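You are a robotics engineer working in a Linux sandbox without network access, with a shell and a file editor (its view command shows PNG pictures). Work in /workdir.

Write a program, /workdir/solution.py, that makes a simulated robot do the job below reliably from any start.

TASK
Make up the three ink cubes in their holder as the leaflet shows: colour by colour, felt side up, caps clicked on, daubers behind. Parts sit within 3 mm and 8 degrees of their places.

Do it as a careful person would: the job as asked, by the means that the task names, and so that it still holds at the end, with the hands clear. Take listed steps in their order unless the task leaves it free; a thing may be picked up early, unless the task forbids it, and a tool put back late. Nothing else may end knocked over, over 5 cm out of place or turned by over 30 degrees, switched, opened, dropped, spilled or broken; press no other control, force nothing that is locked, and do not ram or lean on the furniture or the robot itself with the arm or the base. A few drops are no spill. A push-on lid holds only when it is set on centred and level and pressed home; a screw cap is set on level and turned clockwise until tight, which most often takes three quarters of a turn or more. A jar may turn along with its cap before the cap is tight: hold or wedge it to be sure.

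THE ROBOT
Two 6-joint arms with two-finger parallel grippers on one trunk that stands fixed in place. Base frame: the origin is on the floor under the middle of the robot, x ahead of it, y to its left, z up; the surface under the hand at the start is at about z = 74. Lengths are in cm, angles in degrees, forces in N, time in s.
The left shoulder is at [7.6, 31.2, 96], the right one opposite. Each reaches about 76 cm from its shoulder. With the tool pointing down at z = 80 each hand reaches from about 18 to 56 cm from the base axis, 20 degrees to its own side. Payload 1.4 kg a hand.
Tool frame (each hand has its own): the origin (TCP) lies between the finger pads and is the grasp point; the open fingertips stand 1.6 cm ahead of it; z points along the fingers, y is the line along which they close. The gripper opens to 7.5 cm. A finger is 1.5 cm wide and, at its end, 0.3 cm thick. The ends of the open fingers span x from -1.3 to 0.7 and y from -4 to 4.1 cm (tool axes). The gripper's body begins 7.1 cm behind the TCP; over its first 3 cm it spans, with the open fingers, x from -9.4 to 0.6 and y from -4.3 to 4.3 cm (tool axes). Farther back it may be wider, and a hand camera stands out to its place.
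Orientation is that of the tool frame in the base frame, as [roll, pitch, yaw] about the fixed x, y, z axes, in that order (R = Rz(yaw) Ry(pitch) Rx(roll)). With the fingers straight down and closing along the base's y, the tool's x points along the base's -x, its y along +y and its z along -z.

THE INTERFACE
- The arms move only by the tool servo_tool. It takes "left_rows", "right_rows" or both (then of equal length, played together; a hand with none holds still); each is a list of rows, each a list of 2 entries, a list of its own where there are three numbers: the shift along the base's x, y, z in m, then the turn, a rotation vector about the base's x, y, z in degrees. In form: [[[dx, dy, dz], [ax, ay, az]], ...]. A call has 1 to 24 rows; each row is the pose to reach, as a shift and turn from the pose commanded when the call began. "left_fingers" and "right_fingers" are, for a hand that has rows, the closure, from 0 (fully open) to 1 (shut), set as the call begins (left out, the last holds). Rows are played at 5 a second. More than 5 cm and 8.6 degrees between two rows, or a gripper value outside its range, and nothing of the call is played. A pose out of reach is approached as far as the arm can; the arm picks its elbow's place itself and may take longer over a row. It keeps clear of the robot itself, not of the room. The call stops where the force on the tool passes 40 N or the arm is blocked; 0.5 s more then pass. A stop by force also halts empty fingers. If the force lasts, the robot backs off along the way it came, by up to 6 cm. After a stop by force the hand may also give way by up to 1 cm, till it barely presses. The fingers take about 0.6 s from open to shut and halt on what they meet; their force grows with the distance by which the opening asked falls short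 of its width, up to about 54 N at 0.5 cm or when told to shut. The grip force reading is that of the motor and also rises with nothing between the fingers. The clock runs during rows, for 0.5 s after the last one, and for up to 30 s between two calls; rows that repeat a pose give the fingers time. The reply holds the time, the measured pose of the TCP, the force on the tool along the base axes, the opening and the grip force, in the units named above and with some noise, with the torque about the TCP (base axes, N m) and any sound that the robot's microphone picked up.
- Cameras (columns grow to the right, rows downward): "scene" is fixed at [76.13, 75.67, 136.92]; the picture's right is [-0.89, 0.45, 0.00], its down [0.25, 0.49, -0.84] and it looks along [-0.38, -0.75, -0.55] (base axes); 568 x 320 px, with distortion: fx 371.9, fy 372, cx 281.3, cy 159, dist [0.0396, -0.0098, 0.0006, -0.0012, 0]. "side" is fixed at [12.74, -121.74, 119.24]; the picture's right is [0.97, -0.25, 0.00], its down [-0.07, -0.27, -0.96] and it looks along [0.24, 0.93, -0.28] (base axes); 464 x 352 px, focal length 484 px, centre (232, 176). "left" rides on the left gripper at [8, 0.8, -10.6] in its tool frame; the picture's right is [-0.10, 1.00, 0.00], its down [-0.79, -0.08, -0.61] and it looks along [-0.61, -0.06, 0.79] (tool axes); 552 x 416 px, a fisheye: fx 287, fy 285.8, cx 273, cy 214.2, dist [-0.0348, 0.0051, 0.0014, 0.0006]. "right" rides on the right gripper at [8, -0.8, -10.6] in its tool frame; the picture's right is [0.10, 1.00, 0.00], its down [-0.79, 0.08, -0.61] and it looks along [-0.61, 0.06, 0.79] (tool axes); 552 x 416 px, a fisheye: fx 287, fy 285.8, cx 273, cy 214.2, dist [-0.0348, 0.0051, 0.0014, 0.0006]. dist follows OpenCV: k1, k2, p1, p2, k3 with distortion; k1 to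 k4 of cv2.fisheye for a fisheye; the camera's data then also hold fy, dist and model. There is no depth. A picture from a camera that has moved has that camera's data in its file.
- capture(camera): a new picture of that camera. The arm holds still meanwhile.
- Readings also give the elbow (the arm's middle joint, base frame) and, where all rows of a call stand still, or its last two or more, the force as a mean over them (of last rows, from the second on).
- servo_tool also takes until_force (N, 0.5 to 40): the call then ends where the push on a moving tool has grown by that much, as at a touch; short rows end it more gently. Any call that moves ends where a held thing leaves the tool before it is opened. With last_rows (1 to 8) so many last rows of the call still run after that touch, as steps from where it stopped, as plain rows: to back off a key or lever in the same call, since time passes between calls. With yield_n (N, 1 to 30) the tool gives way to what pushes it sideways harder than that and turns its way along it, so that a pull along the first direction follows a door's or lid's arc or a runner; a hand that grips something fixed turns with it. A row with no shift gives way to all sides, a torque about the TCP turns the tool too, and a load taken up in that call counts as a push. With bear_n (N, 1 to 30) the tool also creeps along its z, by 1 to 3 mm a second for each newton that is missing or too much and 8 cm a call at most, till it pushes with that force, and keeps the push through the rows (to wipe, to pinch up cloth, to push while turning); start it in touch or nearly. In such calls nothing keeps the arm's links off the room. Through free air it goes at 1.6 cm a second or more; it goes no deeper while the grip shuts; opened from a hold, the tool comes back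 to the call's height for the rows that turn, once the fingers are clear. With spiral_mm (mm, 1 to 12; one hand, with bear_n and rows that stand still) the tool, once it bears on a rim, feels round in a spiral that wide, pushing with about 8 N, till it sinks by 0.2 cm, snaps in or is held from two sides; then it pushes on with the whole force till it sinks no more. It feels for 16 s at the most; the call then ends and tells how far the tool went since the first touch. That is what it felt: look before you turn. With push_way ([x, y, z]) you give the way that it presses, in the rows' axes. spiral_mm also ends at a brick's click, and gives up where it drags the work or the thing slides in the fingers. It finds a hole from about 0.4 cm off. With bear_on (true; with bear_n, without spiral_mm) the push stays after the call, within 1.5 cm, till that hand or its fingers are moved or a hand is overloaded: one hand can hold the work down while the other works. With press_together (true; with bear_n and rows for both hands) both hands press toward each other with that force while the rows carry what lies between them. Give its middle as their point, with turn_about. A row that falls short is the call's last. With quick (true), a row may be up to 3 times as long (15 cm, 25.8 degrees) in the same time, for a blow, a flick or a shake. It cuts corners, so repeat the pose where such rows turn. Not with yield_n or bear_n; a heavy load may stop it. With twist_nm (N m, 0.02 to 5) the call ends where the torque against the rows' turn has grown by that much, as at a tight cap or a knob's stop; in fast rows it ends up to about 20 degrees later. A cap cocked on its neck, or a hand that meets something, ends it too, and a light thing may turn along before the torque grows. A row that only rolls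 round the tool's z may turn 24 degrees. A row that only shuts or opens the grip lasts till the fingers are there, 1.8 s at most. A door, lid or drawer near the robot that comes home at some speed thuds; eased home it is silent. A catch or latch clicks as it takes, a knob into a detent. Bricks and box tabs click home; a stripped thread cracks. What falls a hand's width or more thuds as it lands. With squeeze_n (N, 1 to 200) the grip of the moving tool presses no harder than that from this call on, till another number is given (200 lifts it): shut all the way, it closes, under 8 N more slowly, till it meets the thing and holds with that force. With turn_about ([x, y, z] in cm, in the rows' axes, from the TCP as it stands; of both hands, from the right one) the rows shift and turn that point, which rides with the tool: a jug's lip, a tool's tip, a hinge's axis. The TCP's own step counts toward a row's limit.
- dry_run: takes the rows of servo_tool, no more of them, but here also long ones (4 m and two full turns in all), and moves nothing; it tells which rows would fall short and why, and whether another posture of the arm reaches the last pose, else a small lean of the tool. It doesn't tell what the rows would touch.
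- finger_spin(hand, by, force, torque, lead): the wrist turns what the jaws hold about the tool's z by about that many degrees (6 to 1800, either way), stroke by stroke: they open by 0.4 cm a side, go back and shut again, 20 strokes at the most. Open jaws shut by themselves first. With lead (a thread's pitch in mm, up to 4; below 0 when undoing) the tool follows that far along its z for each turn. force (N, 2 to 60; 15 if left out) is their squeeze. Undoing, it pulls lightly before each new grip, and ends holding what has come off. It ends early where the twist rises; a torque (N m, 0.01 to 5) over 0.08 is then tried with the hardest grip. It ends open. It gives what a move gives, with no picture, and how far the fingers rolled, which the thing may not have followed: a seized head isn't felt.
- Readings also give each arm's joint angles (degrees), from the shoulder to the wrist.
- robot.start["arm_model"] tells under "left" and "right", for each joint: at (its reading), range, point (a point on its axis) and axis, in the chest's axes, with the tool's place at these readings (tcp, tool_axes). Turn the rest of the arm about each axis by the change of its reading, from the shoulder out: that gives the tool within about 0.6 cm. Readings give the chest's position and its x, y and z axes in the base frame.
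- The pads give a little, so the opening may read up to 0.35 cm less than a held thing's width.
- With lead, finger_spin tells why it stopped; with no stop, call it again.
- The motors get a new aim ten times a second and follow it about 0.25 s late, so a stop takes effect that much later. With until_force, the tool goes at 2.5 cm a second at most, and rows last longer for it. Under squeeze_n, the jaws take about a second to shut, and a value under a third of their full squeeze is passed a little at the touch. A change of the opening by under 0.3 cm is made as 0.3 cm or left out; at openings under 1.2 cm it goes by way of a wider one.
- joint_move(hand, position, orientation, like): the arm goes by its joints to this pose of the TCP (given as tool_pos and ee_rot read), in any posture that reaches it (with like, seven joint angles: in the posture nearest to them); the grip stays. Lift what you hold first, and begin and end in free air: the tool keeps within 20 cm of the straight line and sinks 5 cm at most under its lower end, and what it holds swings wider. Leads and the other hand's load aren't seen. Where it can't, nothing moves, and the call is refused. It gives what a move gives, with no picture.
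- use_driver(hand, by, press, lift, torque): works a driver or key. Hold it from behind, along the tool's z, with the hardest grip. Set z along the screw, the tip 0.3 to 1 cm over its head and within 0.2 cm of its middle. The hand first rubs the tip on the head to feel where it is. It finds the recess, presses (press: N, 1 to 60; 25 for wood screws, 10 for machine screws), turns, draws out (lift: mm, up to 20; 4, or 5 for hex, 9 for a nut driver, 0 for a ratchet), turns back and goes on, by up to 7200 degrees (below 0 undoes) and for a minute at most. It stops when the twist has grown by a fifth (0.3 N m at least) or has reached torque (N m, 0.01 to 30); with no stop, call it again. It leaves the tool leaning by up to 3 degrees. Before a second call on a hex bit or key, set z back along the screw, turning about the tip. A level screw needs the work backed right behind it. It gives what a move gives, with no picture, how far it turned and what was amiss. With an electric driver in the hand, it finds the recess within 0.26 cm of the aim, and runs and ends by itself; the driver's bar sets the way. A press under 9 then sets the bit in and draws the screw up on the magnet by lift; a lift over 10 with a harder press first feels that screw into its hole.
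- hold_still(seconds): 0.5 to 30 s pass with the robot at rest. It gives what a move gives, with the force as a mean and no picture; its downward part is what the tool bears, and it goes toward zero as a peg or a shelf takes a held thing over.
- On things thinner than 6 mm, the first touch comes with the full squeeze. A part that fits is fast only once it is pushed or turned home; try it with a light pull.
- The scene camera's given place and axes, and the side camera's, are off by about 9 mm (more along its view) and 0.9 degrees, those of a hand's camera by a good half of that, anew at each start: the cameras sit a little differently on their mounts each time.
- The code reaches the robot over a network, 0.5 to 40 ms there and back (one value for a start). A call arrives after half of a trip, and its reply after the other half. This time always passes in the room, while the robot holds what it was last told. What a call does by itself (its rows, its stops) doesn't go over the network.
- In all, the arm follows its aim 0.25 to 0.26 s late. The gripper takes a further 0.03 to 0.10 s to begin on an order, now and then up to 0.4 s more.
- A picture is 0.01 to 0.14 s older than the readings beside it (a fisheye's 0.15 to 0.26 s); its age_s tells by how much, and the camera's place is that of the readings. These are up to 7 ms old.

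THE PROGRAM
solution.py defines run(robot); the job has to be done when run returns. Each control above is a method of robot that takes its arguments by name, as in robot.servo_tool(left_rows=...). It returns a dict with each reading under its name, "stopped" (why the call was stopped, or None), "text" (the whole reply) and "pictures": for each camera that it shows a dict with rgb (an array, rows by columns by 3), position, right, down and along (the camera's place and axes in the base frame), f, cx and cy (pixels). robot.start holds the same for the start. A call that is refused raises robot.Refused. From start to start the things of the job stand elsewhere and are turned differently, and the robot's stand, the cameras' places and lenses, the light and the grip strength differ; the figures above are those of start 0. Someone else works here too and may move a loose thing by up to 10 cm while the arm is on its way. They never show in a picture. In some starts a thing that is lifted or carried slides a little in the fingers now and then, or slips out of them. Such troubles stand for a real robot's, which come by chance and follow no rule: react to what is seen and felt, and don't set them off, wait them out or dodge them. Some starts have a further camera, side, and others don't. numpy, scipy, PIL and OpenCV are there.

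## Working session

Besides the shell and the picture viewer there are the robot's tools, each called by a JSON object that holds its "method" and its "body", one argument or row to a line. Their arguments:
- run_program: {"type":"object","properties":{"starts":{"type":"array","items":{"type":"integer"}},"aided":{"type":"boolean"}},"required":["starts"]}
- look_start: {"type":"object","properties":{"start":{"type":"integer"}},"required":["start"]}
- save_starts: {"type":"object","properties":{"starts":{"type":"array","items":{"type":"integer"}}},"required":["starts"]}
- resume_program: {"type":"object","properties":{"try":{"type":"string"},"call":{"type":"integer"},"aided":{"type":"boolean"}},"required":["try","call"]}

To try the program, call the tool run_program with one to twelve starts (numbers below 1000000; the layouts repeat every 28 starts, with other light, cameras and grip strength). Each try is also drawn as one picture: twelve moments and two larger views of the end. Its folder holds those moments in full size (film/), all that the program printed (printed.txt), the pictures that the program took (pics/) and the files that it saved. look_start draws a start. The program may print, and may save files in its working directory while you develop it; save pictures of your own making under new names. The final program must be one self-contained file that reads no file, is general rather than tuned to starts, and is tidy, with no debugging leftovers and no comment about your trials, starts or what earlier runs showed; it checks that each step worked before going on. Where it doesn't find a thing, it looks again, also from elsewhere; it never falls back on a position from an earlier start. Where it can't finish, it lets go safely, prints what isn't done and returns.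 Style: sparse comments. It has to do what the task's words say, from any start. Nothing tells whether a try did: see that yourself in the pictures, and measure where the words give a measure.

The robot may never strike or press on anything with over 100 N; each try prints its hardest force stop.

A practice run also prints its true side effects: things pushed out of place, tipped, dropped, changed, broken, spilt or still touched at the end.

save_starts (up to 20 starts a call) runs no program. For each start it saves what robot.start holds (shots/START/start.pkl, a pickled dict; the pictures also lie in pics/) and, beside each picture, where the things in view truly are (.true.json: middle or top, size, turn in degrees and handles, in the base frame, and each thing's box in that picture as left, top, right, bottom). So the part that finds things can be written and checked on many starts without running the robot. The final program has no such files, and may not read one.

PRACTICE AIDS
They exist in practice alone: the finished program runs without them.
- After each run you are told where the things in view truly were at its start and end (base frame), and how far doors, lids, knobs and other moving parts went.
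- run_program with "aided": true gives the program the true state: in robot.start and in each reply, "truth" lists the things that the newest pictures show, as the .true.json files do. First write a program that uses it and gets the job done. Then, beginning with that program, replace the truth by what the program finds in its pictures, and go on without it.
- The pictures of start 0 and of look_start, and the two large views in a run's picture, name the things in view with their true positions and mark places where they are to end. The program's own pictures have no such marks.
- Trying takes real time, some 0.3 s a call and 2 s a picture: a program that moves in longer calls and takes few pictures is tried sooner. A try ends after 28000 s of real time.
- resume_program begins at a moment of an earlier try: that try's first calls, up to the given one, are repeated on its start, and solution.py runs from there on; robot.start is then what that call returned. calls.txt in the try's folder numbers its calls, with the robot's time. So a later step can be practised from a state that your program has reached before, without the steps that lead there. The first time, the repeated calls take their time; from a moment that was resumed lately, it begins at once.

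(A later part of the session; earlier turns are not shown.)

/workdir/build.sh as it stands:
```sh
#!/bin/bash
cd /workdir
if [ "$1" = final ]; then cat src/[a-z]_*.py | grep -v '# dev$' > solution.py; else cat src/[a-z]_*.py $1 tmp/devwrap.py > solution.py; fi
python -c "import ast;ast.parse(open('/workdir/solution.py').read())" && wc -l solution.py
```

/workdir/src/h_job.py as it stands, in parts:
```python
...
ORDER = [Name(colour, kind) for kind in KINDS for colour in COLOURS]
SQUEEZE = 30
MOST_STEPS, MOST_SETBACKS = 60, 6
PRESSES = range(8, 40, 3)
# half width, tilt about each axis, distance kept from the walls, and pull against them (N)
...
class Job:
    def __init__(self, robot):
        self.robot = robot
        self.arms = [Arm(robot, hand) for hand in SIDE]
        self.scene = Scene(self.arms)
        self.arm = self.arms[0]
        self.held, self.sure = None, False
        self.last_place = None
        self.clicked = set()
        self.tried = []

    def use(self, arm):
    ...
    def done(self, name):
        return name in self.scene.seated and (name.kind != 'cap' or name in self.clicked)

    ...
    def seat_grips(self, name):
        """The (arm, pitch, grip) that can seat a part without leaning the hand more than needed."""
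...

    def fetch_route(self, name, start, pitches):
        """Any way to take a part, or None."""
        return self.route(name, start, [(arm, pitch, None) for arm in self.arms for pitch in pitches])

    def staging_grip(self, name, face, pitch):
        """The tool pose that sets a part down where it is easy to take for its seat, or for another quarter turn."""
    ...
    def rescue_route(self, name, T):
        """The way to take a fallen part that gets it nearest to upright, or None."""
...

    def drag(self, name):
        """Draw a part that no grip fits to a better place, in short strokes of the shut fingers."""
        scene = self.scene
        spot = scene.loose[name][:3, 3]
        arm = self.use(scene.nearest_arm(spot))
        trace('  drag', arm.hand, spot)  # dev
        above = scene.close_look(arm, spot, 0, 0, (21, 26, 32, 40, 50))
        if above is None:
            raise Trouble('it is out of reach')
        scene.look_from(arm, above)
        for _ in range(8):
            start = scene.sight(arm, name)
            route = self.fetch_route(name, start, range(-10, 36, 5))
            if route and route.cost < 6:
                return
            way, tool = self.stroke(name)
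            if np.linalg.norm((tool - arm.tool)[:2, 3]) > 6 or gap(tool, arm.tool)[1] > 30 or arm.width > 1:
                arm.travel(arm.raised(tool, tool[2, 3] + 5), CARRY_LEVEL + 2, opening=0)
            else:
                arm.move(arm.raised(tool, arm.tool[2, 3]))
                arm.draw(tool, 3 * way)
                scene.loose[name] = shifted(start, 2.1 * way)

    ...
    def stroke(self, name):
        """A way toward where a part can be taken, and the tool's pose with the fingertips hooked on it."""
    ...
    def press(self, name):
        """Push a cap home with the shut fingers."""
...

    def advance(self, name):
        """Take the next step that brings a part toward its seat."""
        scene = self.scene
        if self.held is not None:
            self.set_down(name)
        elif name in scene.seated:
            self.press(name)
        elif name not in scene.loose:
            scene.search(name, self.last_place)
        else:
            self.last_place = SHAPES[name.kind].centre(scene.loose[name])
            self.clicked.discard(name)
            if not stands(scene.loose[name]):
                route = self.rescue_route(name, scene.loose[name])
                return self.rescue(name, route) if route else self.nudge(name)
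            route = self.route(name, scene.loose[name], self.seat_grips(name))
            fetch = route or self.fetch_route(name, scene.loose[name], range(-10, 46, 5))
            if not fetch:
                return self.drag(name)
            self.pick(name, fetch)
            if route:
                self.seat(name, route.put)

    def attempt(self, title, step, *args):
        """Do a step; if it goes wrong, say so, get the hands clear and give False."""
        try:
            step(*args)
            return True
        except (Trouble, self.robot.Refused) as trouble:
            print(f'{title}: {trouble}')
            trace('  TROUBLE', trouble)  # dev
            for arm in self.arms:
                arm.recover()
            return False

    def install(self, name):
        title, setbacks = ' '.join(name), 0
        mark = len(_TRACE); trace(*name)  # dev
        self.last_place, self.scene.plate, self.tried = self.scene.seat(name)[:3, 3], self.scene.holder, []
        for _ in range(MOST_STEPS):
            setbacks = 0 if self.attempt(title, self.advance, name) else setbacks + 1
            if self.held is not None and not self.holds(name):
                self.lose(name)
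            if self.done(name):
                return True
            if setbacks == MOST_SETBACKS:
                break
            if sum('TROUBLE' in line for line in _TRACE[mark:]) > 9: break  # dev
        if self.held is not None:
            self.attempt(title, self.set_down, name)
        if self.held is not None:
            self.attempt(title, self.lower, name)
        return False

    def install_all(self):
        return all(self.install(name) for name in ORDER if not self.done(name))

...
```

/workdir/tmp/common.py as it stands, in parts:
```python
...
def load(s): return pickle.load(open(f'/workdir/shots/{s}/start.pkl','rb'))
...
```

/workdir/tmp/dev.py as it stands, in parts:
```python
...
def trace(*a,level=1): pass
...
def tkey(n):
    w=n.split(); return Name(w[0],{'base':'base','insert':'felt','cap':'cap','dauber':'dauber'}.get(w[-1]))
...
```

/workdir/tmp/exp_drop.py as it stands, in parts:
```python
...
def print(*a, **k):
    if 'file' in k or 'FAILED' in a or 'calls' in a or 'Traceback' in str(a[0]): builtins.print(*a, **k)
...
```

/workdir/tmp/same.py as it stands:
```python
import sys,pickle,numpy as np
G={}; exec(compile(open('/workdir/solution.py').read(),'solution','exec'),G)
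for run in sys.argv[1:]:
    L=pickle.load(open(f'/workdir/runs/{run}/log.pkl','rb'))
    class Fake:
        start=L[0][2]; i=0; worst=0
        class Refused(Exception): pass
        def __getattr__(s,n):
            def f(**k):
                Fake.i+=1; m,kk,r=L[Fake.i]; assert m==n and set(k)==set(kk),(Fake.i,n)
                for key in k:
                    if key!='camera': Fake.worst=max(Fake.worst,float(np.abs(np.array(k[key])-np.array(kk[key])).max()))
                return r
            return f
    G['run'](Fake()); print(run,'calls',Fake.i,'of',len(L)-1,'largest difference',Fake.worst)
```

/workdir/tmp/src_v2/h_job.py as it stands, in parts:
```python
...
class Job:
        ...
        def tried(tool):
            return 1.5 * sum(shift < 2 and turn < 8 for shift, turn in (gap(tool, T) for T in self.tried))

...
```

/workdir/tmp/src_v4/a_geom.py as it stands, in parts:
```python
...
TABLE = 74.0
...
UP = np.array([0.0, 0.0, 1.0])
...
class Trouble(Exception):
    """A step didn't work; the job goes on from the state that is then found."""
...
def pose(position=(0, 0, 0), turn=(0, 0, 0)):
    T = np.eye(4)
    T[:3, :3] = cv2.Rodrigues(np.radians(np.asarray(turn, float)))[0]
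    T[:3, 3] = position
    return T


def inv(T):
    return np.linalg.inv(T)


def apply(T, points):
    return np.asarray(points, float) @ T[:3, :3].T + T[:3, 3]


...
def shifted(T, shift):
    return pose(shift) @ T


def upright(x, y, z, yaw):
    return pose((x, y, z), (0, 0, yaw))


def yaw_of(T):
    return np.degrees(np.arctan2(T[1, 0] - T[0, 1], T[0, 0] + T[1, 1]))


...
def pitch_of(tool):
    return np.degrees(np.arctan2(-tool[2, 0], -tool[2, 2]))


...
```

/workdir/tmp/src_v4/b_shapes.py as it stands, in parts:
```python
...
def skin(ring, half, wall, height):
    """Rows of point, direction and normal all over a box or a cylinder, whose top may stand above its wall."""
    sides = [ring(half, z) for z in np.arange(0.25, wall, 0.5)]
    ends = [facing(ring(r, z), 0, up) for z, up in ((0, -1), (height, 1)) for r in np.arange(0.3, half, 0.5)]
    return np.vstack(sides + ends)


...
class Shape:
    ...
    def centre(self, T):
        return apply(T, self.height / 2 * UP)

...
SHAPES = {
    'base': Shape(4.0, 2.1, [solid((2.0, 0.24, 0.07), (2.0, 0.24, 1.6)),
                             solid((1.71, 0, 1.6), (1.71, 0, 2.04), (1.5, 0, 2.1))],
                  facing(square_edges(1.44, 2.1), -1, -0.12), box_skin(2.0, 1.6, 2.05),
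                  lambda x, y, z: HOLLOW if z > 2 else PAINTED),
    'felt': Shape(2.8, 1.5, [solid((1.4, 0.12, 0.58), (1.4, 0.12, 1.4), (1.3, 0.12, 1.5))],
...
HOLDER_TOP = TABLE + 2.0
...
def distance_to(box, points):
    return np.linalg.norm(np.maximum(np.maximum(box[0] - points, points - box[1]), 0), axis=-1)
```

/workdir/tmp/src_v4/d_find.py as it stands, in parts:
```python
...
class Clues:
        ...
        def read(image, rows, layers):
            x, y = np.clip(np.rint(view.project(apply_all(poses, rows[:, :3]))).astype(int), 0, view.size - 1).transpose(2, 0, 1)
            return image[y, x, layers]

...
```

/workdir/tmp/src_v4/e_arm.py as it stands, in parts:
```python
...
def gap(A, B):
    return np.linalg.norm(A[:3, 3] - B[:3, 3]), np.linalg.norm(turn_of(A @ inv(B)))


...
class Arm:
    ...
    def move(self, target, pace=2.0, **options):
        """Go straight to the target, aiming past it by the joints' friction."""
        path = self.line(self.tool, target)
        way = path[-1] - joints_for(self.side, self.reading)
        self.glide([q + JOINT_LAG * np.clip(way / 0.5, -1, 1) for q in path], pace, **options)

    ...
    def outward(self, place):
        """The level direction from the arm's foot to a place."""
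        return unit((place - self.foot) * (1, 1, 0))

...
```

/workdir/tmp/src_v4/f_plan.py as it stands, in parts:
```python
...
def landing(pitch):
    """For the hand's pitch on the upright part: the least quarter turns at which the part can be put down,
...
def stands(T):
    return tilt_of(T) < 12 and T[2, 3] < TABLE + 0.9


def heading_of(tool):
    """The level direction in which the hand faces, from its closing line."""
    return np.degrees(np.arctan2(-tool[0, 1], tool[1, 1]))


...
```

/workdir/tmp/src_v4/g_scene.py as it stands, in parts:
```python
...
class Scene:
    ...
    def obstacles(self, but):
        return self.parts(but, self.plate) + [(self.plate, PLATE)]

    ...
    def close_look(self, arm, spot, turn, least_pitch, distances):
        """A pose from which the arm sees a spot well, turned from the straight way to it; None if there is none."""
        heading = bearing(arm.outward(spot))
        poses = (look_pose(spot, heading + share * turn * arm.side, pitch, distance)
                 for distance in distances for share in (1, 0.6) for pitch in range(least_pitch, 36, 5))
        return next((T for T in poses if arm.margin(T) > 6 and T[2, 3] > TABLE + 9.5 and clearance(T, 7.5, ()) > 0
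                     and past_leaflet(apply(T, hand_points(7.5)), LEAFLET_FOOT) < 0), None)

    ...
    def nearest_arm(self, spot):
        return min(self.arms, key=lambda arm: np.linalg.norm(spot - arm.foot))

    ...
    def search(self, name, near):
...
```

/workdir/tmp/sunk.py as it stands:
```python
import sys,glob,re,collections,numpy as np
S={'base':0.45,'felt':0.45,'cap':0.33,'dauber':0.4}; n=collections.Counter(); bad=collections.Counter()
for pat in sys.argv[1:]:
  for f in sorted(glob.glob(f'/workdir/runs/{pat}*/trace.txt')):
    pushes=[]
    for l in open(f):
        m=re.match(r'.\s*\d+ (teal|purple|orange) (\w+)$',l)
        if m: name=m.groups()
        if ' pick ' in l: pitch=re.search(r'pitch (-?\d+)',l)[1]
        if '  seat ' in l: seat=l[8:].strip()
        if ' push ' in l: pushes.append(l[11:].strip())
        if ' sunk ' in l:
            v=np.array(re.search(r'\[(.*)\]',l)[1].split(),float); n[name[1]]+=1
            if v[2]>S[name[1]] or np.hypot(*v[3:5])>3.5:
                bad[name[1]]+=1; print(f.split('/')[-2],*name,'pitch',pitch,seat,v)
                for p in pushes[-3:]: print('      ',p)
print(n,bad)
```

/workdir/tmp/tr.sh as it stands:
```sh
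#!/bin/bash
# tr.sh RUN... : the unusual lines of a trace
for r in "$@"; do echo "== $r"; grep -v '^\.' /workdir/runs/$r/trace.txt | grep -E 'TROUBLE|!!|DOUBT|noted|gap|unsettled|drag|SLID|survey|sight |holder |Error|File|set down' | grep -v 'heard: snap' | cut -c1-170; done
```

```bash
cd /workdir; rm -rf tmp/src_v5; cp -r src tmp/src_v5; python - <<'EOF'
p='src/h_job.py'; s=open(p).read()
def sub(a,b):
    global s
    assert s.count(a)==1,a; s=s.replace(a,b)
sub("""        self.clicked = set()
        self.tried = []
""","""        self.clicked, self.moved = set(), set()
        self.tried = []
""")
sub("""    def fetch_route(self, name, start, pitches):
""","""    def fetch_route(self, name, start, pitches=range(-10, 46, 5)):
""")
sub("""    def drag(self, name):
""","""    def make_room(self, name):
        \"\"\"Move aside a part that stands beside this one or between it and the arm; False if there is none to move.\"\"\"
        scene, spot = self.scene, self.last_place
        lane = spot - np.outer(range(0, 11, 2), scene.nearest_arm(spot).outward(spot))
        distances = {other: np.linalg.norm((lane - T[:3, 3])[:, :2], axis=1).min()
                     for other, T in scene.loose.items() if other != name and other not in self.moved and stands(T)}

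        def gone(other):
            T = scene.loose.get(other)
            return other in scene.seated or T is not None and stands(T) and gap(T, start)[0] > 4

        for other in sorted(distances, key=distances.get):
            start = scene.loose[other]
            if distances[other] < 6.5 and self.fetch_route(other, start):
                self.moved.add(other)
                self.pursue(other, gone, aside=True)
                return True
        return False

    def drag(self, name):
""")
a=s.index("    def advance(self, name):"); b=s.index("    def attempt(self")
s=s[:a]+'''    def advance(self, name, aside):
        """Take the next step that brings a part toward its seat, or only aside."""
        scene = self.scene
        if self.held is not None:
            self.set_down(name)
        elif name in scene.seated:
            self.press(name)
        elif name not in scene.loose:
            scene.search(name, self.last_place)
        else:
            start = scene.loose[name]
            self.last_place = SHAPES[name.kind].centre(start)
            self.clicked.discard(name)
            take, pull = (self.pick, self.drag) if stands(start) else (self.rescue, self.nudge)
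            if stands(start):
                route = None if aside else self.route(name, start, self.seat_grips(name))
                route = route or self.fetch_route(name, start)
            else:
                route = self.rescue_route(name, start)
            if route:
                take(name, route)
                if route.put:
                    self.seat(name, route.put)
            elif aside or not self.make_room(name):
                pull(name)

'''+s[b:]
sub("""    def install(self, name):
        title, setbacks""","""    def pursue(self, name, finished, aside=False):
        \"\"\"Take steps with a part till it is finished; if too many fail in a row, put it down and give False.\"\"\"
        title, setbacks""")
sub("self.attempt(title, self.advance, name) else","self.attempt(title, self.advance, name, aside) else")
sub("""            if self.done(name):
                return True
            if setbacks""","""            if finished(name):
                return True
            if setbacks""")
sub("""    def install_all(self):
""","""    def install(self, name):
        self.moved = set()
        return self.pursue(name, self.done)

    def install_all(self):
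""")
sub("trace(*name)  # dev","trace(*name, *['ASIDE'] * aside)  # dev")
open(p,'w').write(s)
EOF
sed -i 's/TROUBLE|!!/TROUBLE|ASIDE|!!/' tmp/tr.sh
cat tmp/common.py | head -30
cat > tmp/plansim.py <<'EOF'
# planner only: one part is displaced, the steps have instant effect
from dev import *
import dev,re,io,contextlib,time
dev._TRACE=[]
HOLD={}
for f in sorted(glob.glob('/workdir/runs/0[23]*/trace.txt')):
    m=re.search(r'survey \[ ?([-\d.]+) +([-\d.]+)',open(f).read())
    if m: HOLD[int(f.split('start')[1].split('/')[0])%28]=(round(float(m[1])/5)*5+(2 if float(m[1])>49.5 else 2)-0 if 0 else (51.8 if float(m[1])>49.5 else 46.8),round(float(m[2])/2.5)*2.5)
class R:
    class Refused(Exception): pass
class Sim(Job):
    def use(s,arm): s.arm=arm; return arm
    def holds(s,name): return True
    def attempt(s,title,step,*a):
        try: step(*a); return True
        except Trouble as t: s.log.append('!'+str(t)); return False
    def jitter(s,name):
        s.scene.loose[name]=pose(np.r_[s.rng.normal(0,.2,2),0])@s.scene.loose[name]; return s.scene.loose[name]
    def pick(s,name,route):
        s.use(route.arm); s.tried.append(route.take.tool); T=s.scene.loose.pop(name)
        s.held=inv(route.take.tool)@upright(*T[:3,3],heading_of(route.take.tool)); s.log.append('pick %s %.1f'%(name.kind,route.cost))
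    def set_down(s,name):
        T=s.staging_grip(name,*landing(pitch_of(inv(s.held)))[:2])@s.held; s.held=None
        s.scene.loose[name]=upright(*T[:2,3],TABLE,yaw_of(T)); s.log.append('down(%.0f,%.0f)'%tuple(T[:2,3]))
    def lower(s,name): s.held=None
    def seat(s,name,put): s.held=None; s.scene.seated.add(name); s.clicked.add(name)
    def drag(s,name):
        scene=s.scene; spot=scene.loose[name][:3,3]; arm=s.use(scene.nearest_arm(spot))
        if scene.close_look(arm,spot,0,0,(21,26,32,40,50)) is None: raise Trouble('no look')
        for _ in range(8):
            start=s.jitter(name); route=s.fetch_route(name,start,range(-10,36,5))
            if route and route.cost<6: return
            way,tool=s.stroke(name); scene.loose[name]=shifted(start,2.1*way); s.log.append('d')
def layout(n):
    parts={}
    for f in glob.glob(f'/workdir/shots/{n}/pics/*.true.json')+glob.glob(f'/workdir/shots/{n+28}/pics/*.true.json'):
        d=json.load(open(f))
        for t in (d if isinstance(d,list) else d.get('things',[])):
            k=tkey(t['name'])
            if k.kind: parts[k]=upright(*t['centre'][:2],TABLE,t['yaw'])
    return parts
def case(seed):
    rng=np.random.default_rng(seed); n=seed%28; R.start=pickle.load(open(f'/workdir/shots/{n}/start.pkl','rb'))
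    j=Sim(R); j.rng=rng; j.log=[]; sc=j.scene; sc.holder=sc.plate=upright(*HOLD[n],HOLDER_TOP,0); parts=layout(n); i=rng.integers(12); name=ORDER[i]
    if name not in parts: return None
    sc.seated=set(ORDER[:i]); j.clicked=set(ORDER[:i]); sc.loose={k:T for k,T in parts.items() if k not in sc.seated}; T=parts[name]; r=SHAPES[name.kind].width*(.5 if name.kind=='dauber' else .7)
    for _ in range(200):
        a=rng.uniform(0,7); P=shifted(T,rng.uniform(4,10)*np.array([np.cos(a),np.sin(a),0])); x,y=P[:2,3]
        if 22<x<max(T[0,3],66 if abs(y)<25 else 72) and abs(y)<58 and min(distance_to(b,apply(inv(Q),P[:3,3]+UP)) for Q,b in sc.obstacles(name))>r+.2: break
    else: P=T
    sc.loose[name]=P; j.start=dict(sc.loose); return j,name,n,P
if __name__=='__main__':
    bad=tot=0
    for seed in (range(int(sys.argv[1]),int(sys.argv[2])) if len(sys.argv)==3 else map(int,sys.argv[2:])):
        c=case(seed)
        if not c: continue
        j,name,n,P=c; t=time.time(); ok=j.install(name); tot+=1; bad+=not ok
        if not ok or len(j.log)>6 or j.moved: print(seed,'OK  ' if ok else 'FAIL',*name,P[:2,3],'yaw %.0f'%(yaw_of(P)%90),'holder',HOLD[n],' '.join(j.log)[:150],'%.0fs'%(time.time()-t),flush=True)
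    print('failed',bad,'of',tot)
EOF
cd tmp; head -c 500 ../shots/3/pics/000_scene.true.json; echo; timeout 200 python plansim.py 0 56
```

```text
import pickle,json,glob,numpy as np,cv2
from scipy.spatial.transform import Rotation as Rot
np.set_printoptions(precision=2,suppress=True,linewidth=170)
def load(s): return pickle.load(open(f'/workdir/shots/{s}/start.pkl','rb'))
def truth(s):
    th={}
    for f in glob.glob(f'/workdir/shots/{s}/pics/*.true.json'):
        for t in json.load(open(f))['things']: th[t['name']]=t
    return th
class Cam:
    def __init__(s,pic):
        s.p=np.array(pic['position'],float); R=np.array([pic['right'],pic['down'],pic['along']]).T
        u,_,v=np.linalg.svd(R); s.R=u@v
        s.f=np.array([pic['f'],pic.get('fy',pic['f'])]); s.c=np.array([pic['cx'],pic['cy']]); s.model=pic.get('model'); s.k=np.array(pic.get('dist',[0]*5),float); s.rgb=pic.get('rgb')
    def proj(s,P):
        X=(np.asarray(P,float)-s.p)@s.R
        return s.projc(X)
    def projc(s,X):
        if s.model=='fisheye':
            r=np.hypot(X[...,0],X[...,1])+1e-12; t=np.arctan2(r,X[...,2]); t2=t*t; k=s.k
            d=t*(1+t2*(k[0]+t2*(k[1]+t2*(k[2]+t2*k[3]))))
            return X[...,:2]*(d/r)[...,None]*s.f+s.c
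        x,y=X[...,0]/X[...,2],X[...,1]/X[...,2]; r2=x*x+y*y; k=s.k; g=1+r2*(k[0]+r2*(k[1]+r2*k[4]))
        return np.stack([x*g+2*k[2]*x*y+k[3]*(r2+2*x*x),y*g+k[2]*(r2+2*y*y)+2*k[3]*x*y],-1)*s.f+s.c
def rect(cam,z,x0,x1,y0,y1,res=20):
    xs=np.arange(x1,x0,-1/res); ys=np.arange(y1,y0,-1/res)
    X,Y=np.meshgrid(xs,ys,indexing='ij'); uv=cam.proj(np.stack([X,Y,X*0+z],-1)).astype(np.float32)
    return cv2.remap(cam.rgb,uv[...,0],uv[...,1],cv2.INTER_CUBIC)
{"time_s": 0.0, "things": [{"name": "orange cube base", "centre": [63.6, -19.6, 75.0], "size": [4.0, 4.0, 2.1], "yaw": -53.0, "tilt": 0, "foot_top_z": [74.0, 76.1], "box": [252, 114, 267, 125]}, {"name": "orange felt insert", "centre": [61.2, 1.3, 74.7], "size": [2.8, 2.8, 1.5], "yaw": 166.0, "tilt": 0, "foot_top_z": [74.0, 75.5], "box": [246, 149, 257, 160]}, {"name": "orange ink dauber", "centre": [66.9, 41.7, 76.4], "size": [2.2, 2.2, 4.8], "yaw": 94.0, "tilt": 0, "foot_top_z": [74.0, 78.7], 
6 OK   orange felt [ 65.11 -36.92] yaw 0 holder (51.8, -15.0) pick dauber 2.5 down(30,10) pick felt 3.6 0s
21 OK   teal felt [65.72  6.25] yaw 13 holder (46.8, -5.0) pick cap 2.4 down(30,-0) pick dauber 1.4 down(50,32) d d pick felt 3.8 down(34,-10) pick felt 1.4 1s
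35 OK   purple base [73.38 20.18] yaw 9 holder (51.8, -10.0) pick cap 3.5 down(28,0) d d d pick base 3.5 down(36,-8) pick base 2.0 1s
46 OK   teal cap [63.82  0.91] yaw 17 holder (46.8, -5.0) d d d d d d pick cap 3.3 down(30,-0) pick cap 1.5 2s
failed 0 of 56
```

```bash
cd /workdir/tmp; (OMP_NUM_THREADS=1 timeout 540 python plansim.py 56 1200 > ps1.txt &  OMP_NUM_THREADS=1 timeout 540 python plansim.py 1200 2400 > ps2.txt; wait); grep -h -E 'FAIL|failed' ps1.txt ps2.txt | cut -c1-230; grep -hc OK ps1.txt ps2.txt; tail -qn1 ps1.txt ps2.txt
```

```text
failed 0 of 1144
failed 0 of 1200
18
24
failed 0 of 1144
failed 0 of 1200
```

```bash
cd /workdir/tmp; python - <<'EOF'
s=open('plansim.py').read()
s=s.replace("    else: P=T\n","""    else: P=T
    if os.environ.get('HARD'):
        mode=seed//28%4; others=[Q for k,Q in sc.loose.items() if k!=name]; half=SHAPES[name.kind].width/2
        for _ in range(3000):
            a=rng.uniform(0,7); w=np.array([np.cos(a),np.sin(a),0]); yaw=rng.uniform(0,90)
            if mode==0 and others: xy=others[rng.integers(len(others))][:3,3]+w*rng.uniform(2.5,6)
            elif mode==2: xy=np.array([rng.uniform(20.5,26),rng.uniform(-45,45)])
            elif mode==3: xy=np.array([rng.uniform(60,78),rng.uniform(-50,50)])
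            else: xy=sc.holder[:3,3]+(rng.uniform(-8,12),rng.uniform(-16,16),0)
            P=upright(*xy[:2],TABLE,yaw); x,y=P[:2,3]; pts=apply(P,SHAPES[name.kind].skin[:,:3])
            if 20<x<(69 if -35<y<22 else 78) and np.hypot(x,y)<86 and min(distance_to(b,apply(inv(Q),pts)).min() for Q,b in sc.obstacles(name))>.1: break
        else: return None
    if os.environ.get('OFF'): j.make_room=lambda name: False
""").replace("import dev,re","import os,dev,re")
open('plansim.py','w').write(s)
EOF
(OFF=1 OMP_NUM_THREADS=1 timeout 560 python plansim.py 56 1200 > ps1.txt &  HARD=1 OMP_NUM_THREADS=1 timeout 560 python plansim.py 0 896 > ps2.txt; wait); echo OFF; grep -h -E 'FAIL|failed' ps1.txt | cut -c1-150; echo HARD; grep -h -E 'FAIL|failed' ps2.txt | cut -c1-200; tail -n1 ps2.txt | cut -c1-60
```

```text
OFF
270 FAIL teal cap [65.71 14.48] yaw 17 holder (46.8, -5.0) !it is out of reach or hemmed in !it is out of reach or hemmed in !it is out of reach or he
456 FAIL purple felt [65.32 -6.47] yaw 63 holder (46.8, 0.0) d !it is out of reach or hemmed in !it is out of reach or hemmed in !it is out of reach o
failed 2 of 1144
HARD
199 FAIL orange felt [77.47 33.35] yaw 15 holder (51.8, 20.0) !it is out of reach or hemmed in !it is out of reach or hemmed in !it is out of reach or hemmed in !it is out of reach or hemmed in !it is
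failed 1 of 896
failed 1 of 896
```

```bash
cd /workdir; python - <<'EOF'
p='src/h_job.py'; s=open(p).read()
def sub(a,b):
    global s
    assert s.count(a)==1,a; s=s.replace(a,b)
sub("        self.tried = []\n\n    def use","        self.tried, self.setbacks = [], 0\n\n    def use")
sub("distances[other] < 6.5 and","distances[other] < LANE + 2 * self.setbacks and")
sub("MOST_STEPS, MOST_SETBACKS = 60, 6\n","LANE = 6.5\nMOST_STEPS, MOST_SETBACKS = 60, 6\n")
sub("title, setbacks = ' '.join(name), 0","title, self.setbacks = ' '.join(name), 0")
sub("            setbacks = 0 if self.attempt(title, self.advance, name, aside) else setbacks + 1","            self.setbacks = 0 if self.attempt(title, self.advance, name, aside) else self.setbacks + 1")
sub("if setbacks == MOST_SETBACKS","if self.setbacks >= MOST_SETBACKS")
open(p,'w').write(s)
EOF
cd tmp; HARD=1 python plansim.py x 199 199 | cut -c1-250 | head -1; (HARD=1 OMP_NUM_THREADS=1 timeout 540 python plansim.py 896 2000 > ps1.txt &  HARD=1 OMP_NUM_THREADS=1 timeout 540 python plansim.py 2000 3100 > ps2.txt; wait); grep -h -E 'FAIL|failed' ps1.txt ps2.txt | cut -c1-220; tail -qn1 ps1.txt ps2.txt | cut -c1-60
```

```text
199 OK   orange felt [77.47 33.35] yaw 15 holder (51.8, 20.0) !it is out of reach or hemmed in pick dauber 3.4 down(38,-4) d d d d d pick felt 3.5 down(28,-8) pick felt 1.6 2s
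failed 0 of 1104
failed 0 of 1100
failed 0 of 1104
failed 0 of 1100
```

```bash
cd /workdir; ./build.sh
```

```text
1870 solution.py
```

{"method": "run_program", "body": {
  "starts": [74,63,77,45]
}}

```text
start 74: the program ran to its end; ended at 1031 s after 564 calls; force stops 0; side effects: none; picture: runs/038_start74/film.png
truly, at the start (base frame, cm): orange cube base middle [63.6, -15.5, 75.0], turned -26.0 degrees; orange felt insert middle [53.5, -32.3, 74.7], turned 14.0 degrees; orange ink dauber middle [61.4, 16.5, 76.4], turned -55.0 degrees; purple cube base middle [55.5, 13.0, 75.0], turned -120.0 degrees; purple felt insert middle [35.1, 10.4, 74.7], turned 53.0 degrees; purple ink dauber middle [34.0, -33.0, 76.4], turned 104.0 degrees; teal cube base middle [57.3, 30.0, 75.0], turned 92.0 degrees; teal felt insert middle [41.1, -1.2, 74.7], turned -116.0 degrees; teal ink dauber middle [59.1, -7.3, 76.4], turned -78.0 degrees; orange cube cap middle [41.8, 14.4, 74.8], turned 96.0 degrees; purple cube cap middle [48.4, -23.1, 74.8], turned -76.0 degrees; teal cube cap middle [67.2, 9.9, 74.8], turned -73.0 degrees
truly, at the end (base frame, cm): orange cube base middle [46.8, 2.5, 76.3], turned 180.0 degrees; orange felt insert middle [46.8, 2.5, 77.4], turned 0.0 degrees; orange ink dauber middle [52.6, 2.5, 77.7], turned -39.0 degrees; purple cube base middle [46.7, -5.0, 76.3], turned -90.0 degrees; purple felt insert middle [46.8, -5.0, 77.4], turned 0.0 degrees; purple ink dauber middle [52.6, -5.1, 77.7], turned 104.0 degrees; teal cube base middle [46.8, -12.5, 76.3], turned 0.0 degrees; teal felt insert middle [46.8, -12.5, 77.4], turned 90.0 degrees; teal ink dauber middle [52.6, -12.5, 77.7], turned -108.0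 degrees; orange cube cap middle [46.8, 2.5, 77.7], turned 90.0 degrees; purple cube cap middle [46.7, -5.0, 77.7], turned -90.0 degrees; teal cube cap middle [46.8, -12.5, 77.7], turned -180.0 degrees
teal felt: the grip has to be planned anew
calls 565 pics 128 cpu 34

start 63: the program ran to its end; ended at 984 s after 552 calls; force stops 0; side effects: none; picture: runs/038_start63/film.png
truly, at the start (base frame, cm): orange cube base middle [52.3, -46.3, 75.0], turned -156.0 degrees; orange felt insert middle [69.9, -41.0, 74.7], turned -64.0 degrees; orange ink dauber middle [45.4, 4.3, 76.4], turned -109.0 degrees; purple cube base middle [76.6, 17.8, 75.0], turned 9.0 degrees; purple felt insert middle [51.8, 23.6, 74.7], turned -149.0 degrees; purple ink dauber middle [52.9, -33.7, 76.4], turned -69.0 degrees; teal cube base middle [41.9, 12.7, 75.0], turned 35.0 degrees; teal felt insert middle [53.2, -39.9, 74.7], turned 99.0 degrees; teal ink dauber middle [57.1, -30.7, 76.4], turned -96.0 degrees; orange cube cap middle [37.8, 3.9, 74.8], turned -144.0 degrees; purple cube cap middle [43.0, -25.4, 74.8], turned -93.0 degrees; teal cube cap middle [66.9, 16.9, 74.8], turned 66.0 degrees
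truly, at the end (base frame, cm): orange cube base middle [51.8, -2.6, 76.3], turned 180.0 degrees; orange felt insert middle [51.7, -2.6, 77.4], turned -90.0 degrees; orange ink dauber middle [57.6, -2.5, 77.7], turned -138.0 degrees; purple cube base middle [51.7, -10.0, 76.3], turned -90.0 degrees; purple felt insert middle [51.8, -10.0, 77.4], turned 0.0 degrees; purple ink dauber middle [57.6, -10.0, 77.7], turned -68.0 degrees; teal cube base middle [51.7, -17.5, 76.3], turned 0.0 degrees; teal felt insert middle [51.8, -17.6, 77.4], turned 90.0 degrees; teal ink dauber middle [57.6, -17.6, 77.7], turned -97.0 degrees; orange cube cap middle [51.8, -2.6, 77.7], turned 180.0 degrees; purple cube cap middle [51.7, -10.0, 77.7], turned -90.0 degrees; teal cube cap middle [51.7, -17.5, 77.7], turned -90.0 degrees
calls 553 pics 131 cpu 31

start 77: the program ran to its end; ended at 1254 s after 677 calls; force stops 0; side effects: none; picture: runs/038_start77/film.png
truly, at the start (base frame, cm): orange cube base middle [76.4, -28.7, 75.0], turned 116.0 degrees; orange felt insert middle [24.1, -22.4, 74.7], turned 150.0 degrees; orange ink dauber middle [52.9, 10.4, 76.4], turned -101.0 degrees; purple cube base middle [39.2, 0.7, 75.0], turned 75.0 degrees; purple felt insert middle [39.5, 19.0, 74.7], turned 18.0 degrees; purple ink dauber middle [41.9, -36.1, 76.4], turned -128.0 degrees; teal cube base middle [61.4, 29.0, 75.0], turned -172.0 degrees; teal felt insert middle [59.4, 1.7, 74.7], turned -167.0 degrees; teal ink dauber middle [65.2, -17.0, 76.4], turned -116.0 degrees; orange cube cap middle [33.5, 16.9, 74.8], turned 61.0 degrees; purple cube cap middle [42.6, -25.0, 74.8], turned -100.0 degrees; teal cube cap middle [58.5, 11.0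, 74.8], turned -30.0 degrees
truly, at the end (base frame, cm): orange cube base middle [46.8, 2.5, 76.3], turned 0.0 degrees; orange felt insert middle [46.7, 2.5, 77.4], turned -90.0 degrees; orange ink dauber middle [52.6, 2.5, 77.7], turned -86.0 degrees; purple cube base middle [46.8, -5.0, 76.3], turned 90.0 degrees; purple felt insert middle [46.7, -5.0, 77.4], turned 0.0 degrees; purple ink dauber middle [52.5, -5.1, 77.7], turned 171.0 degrees; teal cube base middle [46.7, -12.5, 76.3], turned 0.0 degrees; teal felt insert middle [46.7, -12.5, 77.4], turned 180.0 degrees; teal ink dauber middle [52.5, -12.6, 77.7], turned -135.0 degrees; orange cube cap middle [46.8, 2.5, 77.7], turned 90.0 degrees; purple cube cap middle [46.8, -5.0, 77.7], turned -90.0 degrees; teal cube cap middle [46.7, -12.5, 77.7], turned -90.0 degrees
teal cap: stopped in row 5 (right hand): the held thing left the tool; the commanded pose is now the measured one
purple dauber: stopped in row 8 (right hand): the held thing left the tool; the commanded pose is now the measured one
calls 678 pics 154 cpu 49

start 45: the program ran to its end; ended at 875 s after 496 calls; force stops 0; side effects: none; picture: runs/038_start45/film.png
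truly, at the start (base frame, cm): orange cube base middle [59.5, -26.5, 75.0], turned 78.0 degrees; orange felt insert middle [58.3, 1.4, 74.7], turned 122.0 degrees; orange ink dauber middle [49.1, 23.0, 76.4], turned -110.0 degrees; purple cube base middle [39.3, -3.2, 75.0], turned 65.0 degrees; purple felt insert middle [35.7, 8.5, 74.7], turned -180.0 degrees; purple ink dauber middle [37.8, -36.7, 76.4], turned -22.0 degrees; teal cube base middle [57.3, 36.5, 75.0], turned 162.0 degrees; teal felt insert middle [45.5, -33.6, 74.7], turned 123.0 degrees; teal ink dauber middle [53.6, -20.8, 76.4], turned -104.0 degrees; orange cube cap middle [39.7, 16.9, 74.8], turned -68.0 degrees; purple cube cap middle [42.2, -19.4, 74.8], turned -122.0 degrees; teal cube cap middle [68.4, 18.4, 74.8], turned -65.0 degrees
truly, at the end (base frame, cm): orange cube base middle [46.8, 2.5, 76.3], turned 90.0 degrees; orange felt insert middle [46.9, 2.4, 77.4], turned 90.0 degrees; orange ink dauber middle [52.6, 2.5, 77.7], turned -110.0 degrees; purple cube base middle [46.8, -5.0, 76.3], turned 90.0 degrees; purple felt insert middle [46.7, -5.0, 77.4], turned 90.0 degrees; purple ink dauber middle [52.6, -5.0, 77.7], turned -7.0 degrees; teal cube base middle [46.8, -12.5, 76.3], turned 0.0 degrees; teal felt insert middle [46.7, -12.5, 77.4], turned 90.0 degrees; teal ink dauber middle [52.6, -12.5, 77.7], turned -119.0 degrees; orange cube cap middle [46.8, 2.5, 77.7], turned -90.0 degrees; purple cube cap middle [46.8, -5.0, 77.7], turned -180.0 degrees; teal cube cap middle [46.8, -12.5, 77.7], turned -180.0 degrees
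calls 497 pics 116 cpu 30
```

```bash
cd /workdir; tmp/tr.sh $(ls runs | grep ^038) | grep -vE ' gap | holder '; python tmp/sunk.py 038 | grep -v push
```

```text
== 038_start45
   61 survey [46.90 -5.01 76.00  0.00  0.00 -0.18] 12 sights 9 19 tips 2
   70   set down left [28.26  0.19 76.67] heading -144 pitch 21
  235   drag left [68.83 18.13 74.00]
  268   set down left [29.64  0.45 76.20] heading -51 pitch 40
== 038_start63
   63 survey [ 51.97 -10.41  76.00   0.00   0.00  -0.44] 12 sights 7 17 tips 2
   90    DOUBT
  104 teal cap ASIDE
  117   set down left [28.47  0.35 76.19] heading -144 pitch 40
  128   drag left [76.44 17.75 74.00]
  158    sight 62 73 [ 0.08 -0.17 -0.03  0.55 -0.11  2.37] z 73.57
  183   set down left [35.64 -7.55 76.55] heading -52 pitch 40
  258    held 23 36 [-0.01  0.01  0.01  0.01 -0.02 -0.01] | slid 29 39 [-0.02 -0.01  0.15  0.05 -3.39 -0.02] SLID w 2.7
  280   set down left [36.00 -8.00 76.55] heading -142 pitch -0
  330   set down right [ 49.40 -43.81  76.45] heading -18 pitch 44
== 038_start74
   61 survey [46.90 -5.25 76.00  0.00  0.00 -0.12] 12 sights 9 19 tips 2
  113    DOUBT
  144   set down right [28.42 -0.31 76.60] heading 144 pitch 35
  188   TROUBLE the grip has to be planned anew
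  263    DOUBT
  278 orange dauber ASIDE
  288   set down left [29.80 -9.67 78.26] heading -59 pitch 25
  299   drag left [67.24 10.09 74.00]
  329   set down left [31.66  0.39 76.24] heading -49 pitch 35
  334    noted orange dauber [ 30.61 -12.22  74.00] was [ 30.08 -10.38  74.00] 0.18
  350    noted orange dauber [ 30.25 -10.21  74.00] was [ 30.61 -12.22  74.00] 0.47
== 038_start77
   61 survey [46.96 -5.14 76.00  0.00  0.00 -0.30] 12 sights 9 19 tips 2
   70   set down left [28.31  0.23 76.66] heading -144 pitch 25
   99    held 22 61 [-0.03 -0.05 -0.05  0.16 -0.02 -0.10] | slid 55 61 [ 0.05  0.01 -0.58  0.04 -0.85  0.02] SLID w 3.88
  132   drag right [ 76.22 -28.94  74.00]
  180   set down right [28.46 -0.34 76.55] heading 144 pitch 40
  198    noted purple cap [ 42.60 -26.70  74.00] was [ 42.72 -25.09  74.00] 0.17
  233   set down right [29.69  1.58 76.54] heading 53 pitch 35
  322    DOUBT
  358   set down left [31.75  0.29 76.31] heading -49 pitch 25
  384   !! stopped in row 5 (right hand): the held thing left the tool; the commanded pose is now the measured one []
  384   TROUBLE stopped in row 5 (right hand): the held thing left the tool; the commanded pose is now the measured one
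  538    held 28 53 [-0.03  0.04 -0.03  0.06 -0.03  0.00] | slid 50 50 [ 0.03  0.06 -0.45  0.69 -0.24 -0.02] SLID w 2.12
  562   !! stopped in row 8 (right hand): the held thing left the tool; the commanded pose is now the measured one []
  562   TROUBLE stopped in row 8 (right hand): the held thing left the tool; the commanded pose is now the measured one
  577   set down right [27.85  9.39 78.10] heading 76 pitch 44
038_start77 orange dauber pitch 25 seat left heading -15 margin 30 tip 2.63 [ 0.01 -0.21  0.7  -0.44  0.37 -0.05]
Counter({'dauber': 13, 'base': 12, 'felt': 12, 'cap': 12}) Counter({'dauber': 1})
```

```bash
cd /workdir; ./build.sh final; rm -rf tmp/src_v6; cp -r src tmp/src_v6; cp solution.py tmp/final_v2.py; grep -nE 'trace|_DUMP|_TRACE|_LOG|\bmark\b|\.index =|# dev|open\(|pickle|truth|ASIDE' solution.py; sed -n '/def make_room/,/def drag/p;/def advance/,$p' solution.py; python tmp/same.py 038_start74
```

```text
1812 solution.py
    def make_room(self, name):
        """Move aside a part that stands beside this one or between it and the arm; False if there is none to move."""
        scene, spot = self.scene, self.last_place
        lane = spot - np.outer(range(0, 11, 2), scene.nearest_arm(spot).outward(spot))
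        distances = {other: np.linalg.norm((lane - T[:3, 3])[:, :2], axis=1).min()
                     for other, T in scene.loose.items() if other != name and other not in self.moved and stands(T)}

        def gone(other):
            T = scene.loose.get(other)
            return other in scene.seated or T is not None and stands(T) and gap(T, start)[0] > 4

        for other in sorted(distances, key=distances.get):
            start = scene.loose[other]
            if distances[other] < LANE + 2 * self.setbacks and self.fetch_route(other, start):
                self.moved.add(other)
                self.pursue(other, gone, aside=True)
                return True
        return False

    def drag(self, name):
    def advance(self, name, aside):
        """Take the next step that brings a part toward its seat, or only aside."""
        scene = self.scene
        if self.held is not None:
            self.set_down(name)
        elif name in scene.seated:
            self.press(name)
        elif name not in scene.loose:
            scene.search(name, self.last_place)
        else:
            start = scene.loose[name]
            self.last_place = SHAPES[name.kind].centre(start)
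            self.clicked.discard(name)
            take, pull = (self.pick, self.drag) if stands(start) else (self.rescue, self.nudge)
            if stands(start):
                route = None if aside else self.route(name, start, self.seat_grips(name))
                route = route or self.fetch_route(name, start)
            else:
                route = self.rescue_route(name, start)
            if route:
                take(name, route)
                if route.put:
                    self.seat(name, route.put)
            elif aside or not self.make_room(name):
                pull(name)

    def attempt(self, title, step, *args):
        """Do a step; if it goes wrong, say so, get the hands clear and give False."""
        try:
            step(*args)
            return True
        except (Trouble, self.robot.Refused) as trouble:
            print(f'{title}: {trouble}')
            for arm in self.arms:
                arm.recover()
            return False

    def pursue(self, name, finished, aside=False):
        """Take steps with a part till it is finished; if too many fail in a row, put it down and give False."""
        title, self.setbacks = ' '.join(name), 0
        self.last_place, self.scene.plate, self.tried = self.scene.seat(name)[:3, 3], self.scene.holder, []
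        for _ in range(MOST_STEPS):
            self.setbacks = 0 if self.attempt(title, self.advance, name, aside) else self.setbacks + 1
            if self.held is not None and not self.holds(name):
                self.lose(name)
            if finished(name):
                return True
            if self.setbacks >= MOST_SETBACKS:
                break
        if self.held is not None:
            self.attempt(title, self.set_down, name)
        if self.held is not None:
            self.attempt(title, self.lower, name)
        return False

    def install(self, name):
        self.moved = set()
        return self.pursue(name, self.done)

    def install_all(self):
        return all(self.install(name) for name in ORDER if not self.done(name))

    def work(self):
        surveyed = any(self.attempt('survey', self.scene.survey) for _ in range(2))
        if surveyed and self.install_all():
            self.attempt('inspection', self.scene.inspect)
            self.install_all()
        for arm in self.arms:
            self.attempt('parking', arm.park)
        left = [' '.join(name) for name in ORDER if not self.done(name)]
        if left:
            print('Not done:', ', '.join(left))


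def run(robot):
    Job(robot).work()
teal felt: the grip has to be planned anew
038_start74 calls 564 of 564 largest difference 0
```

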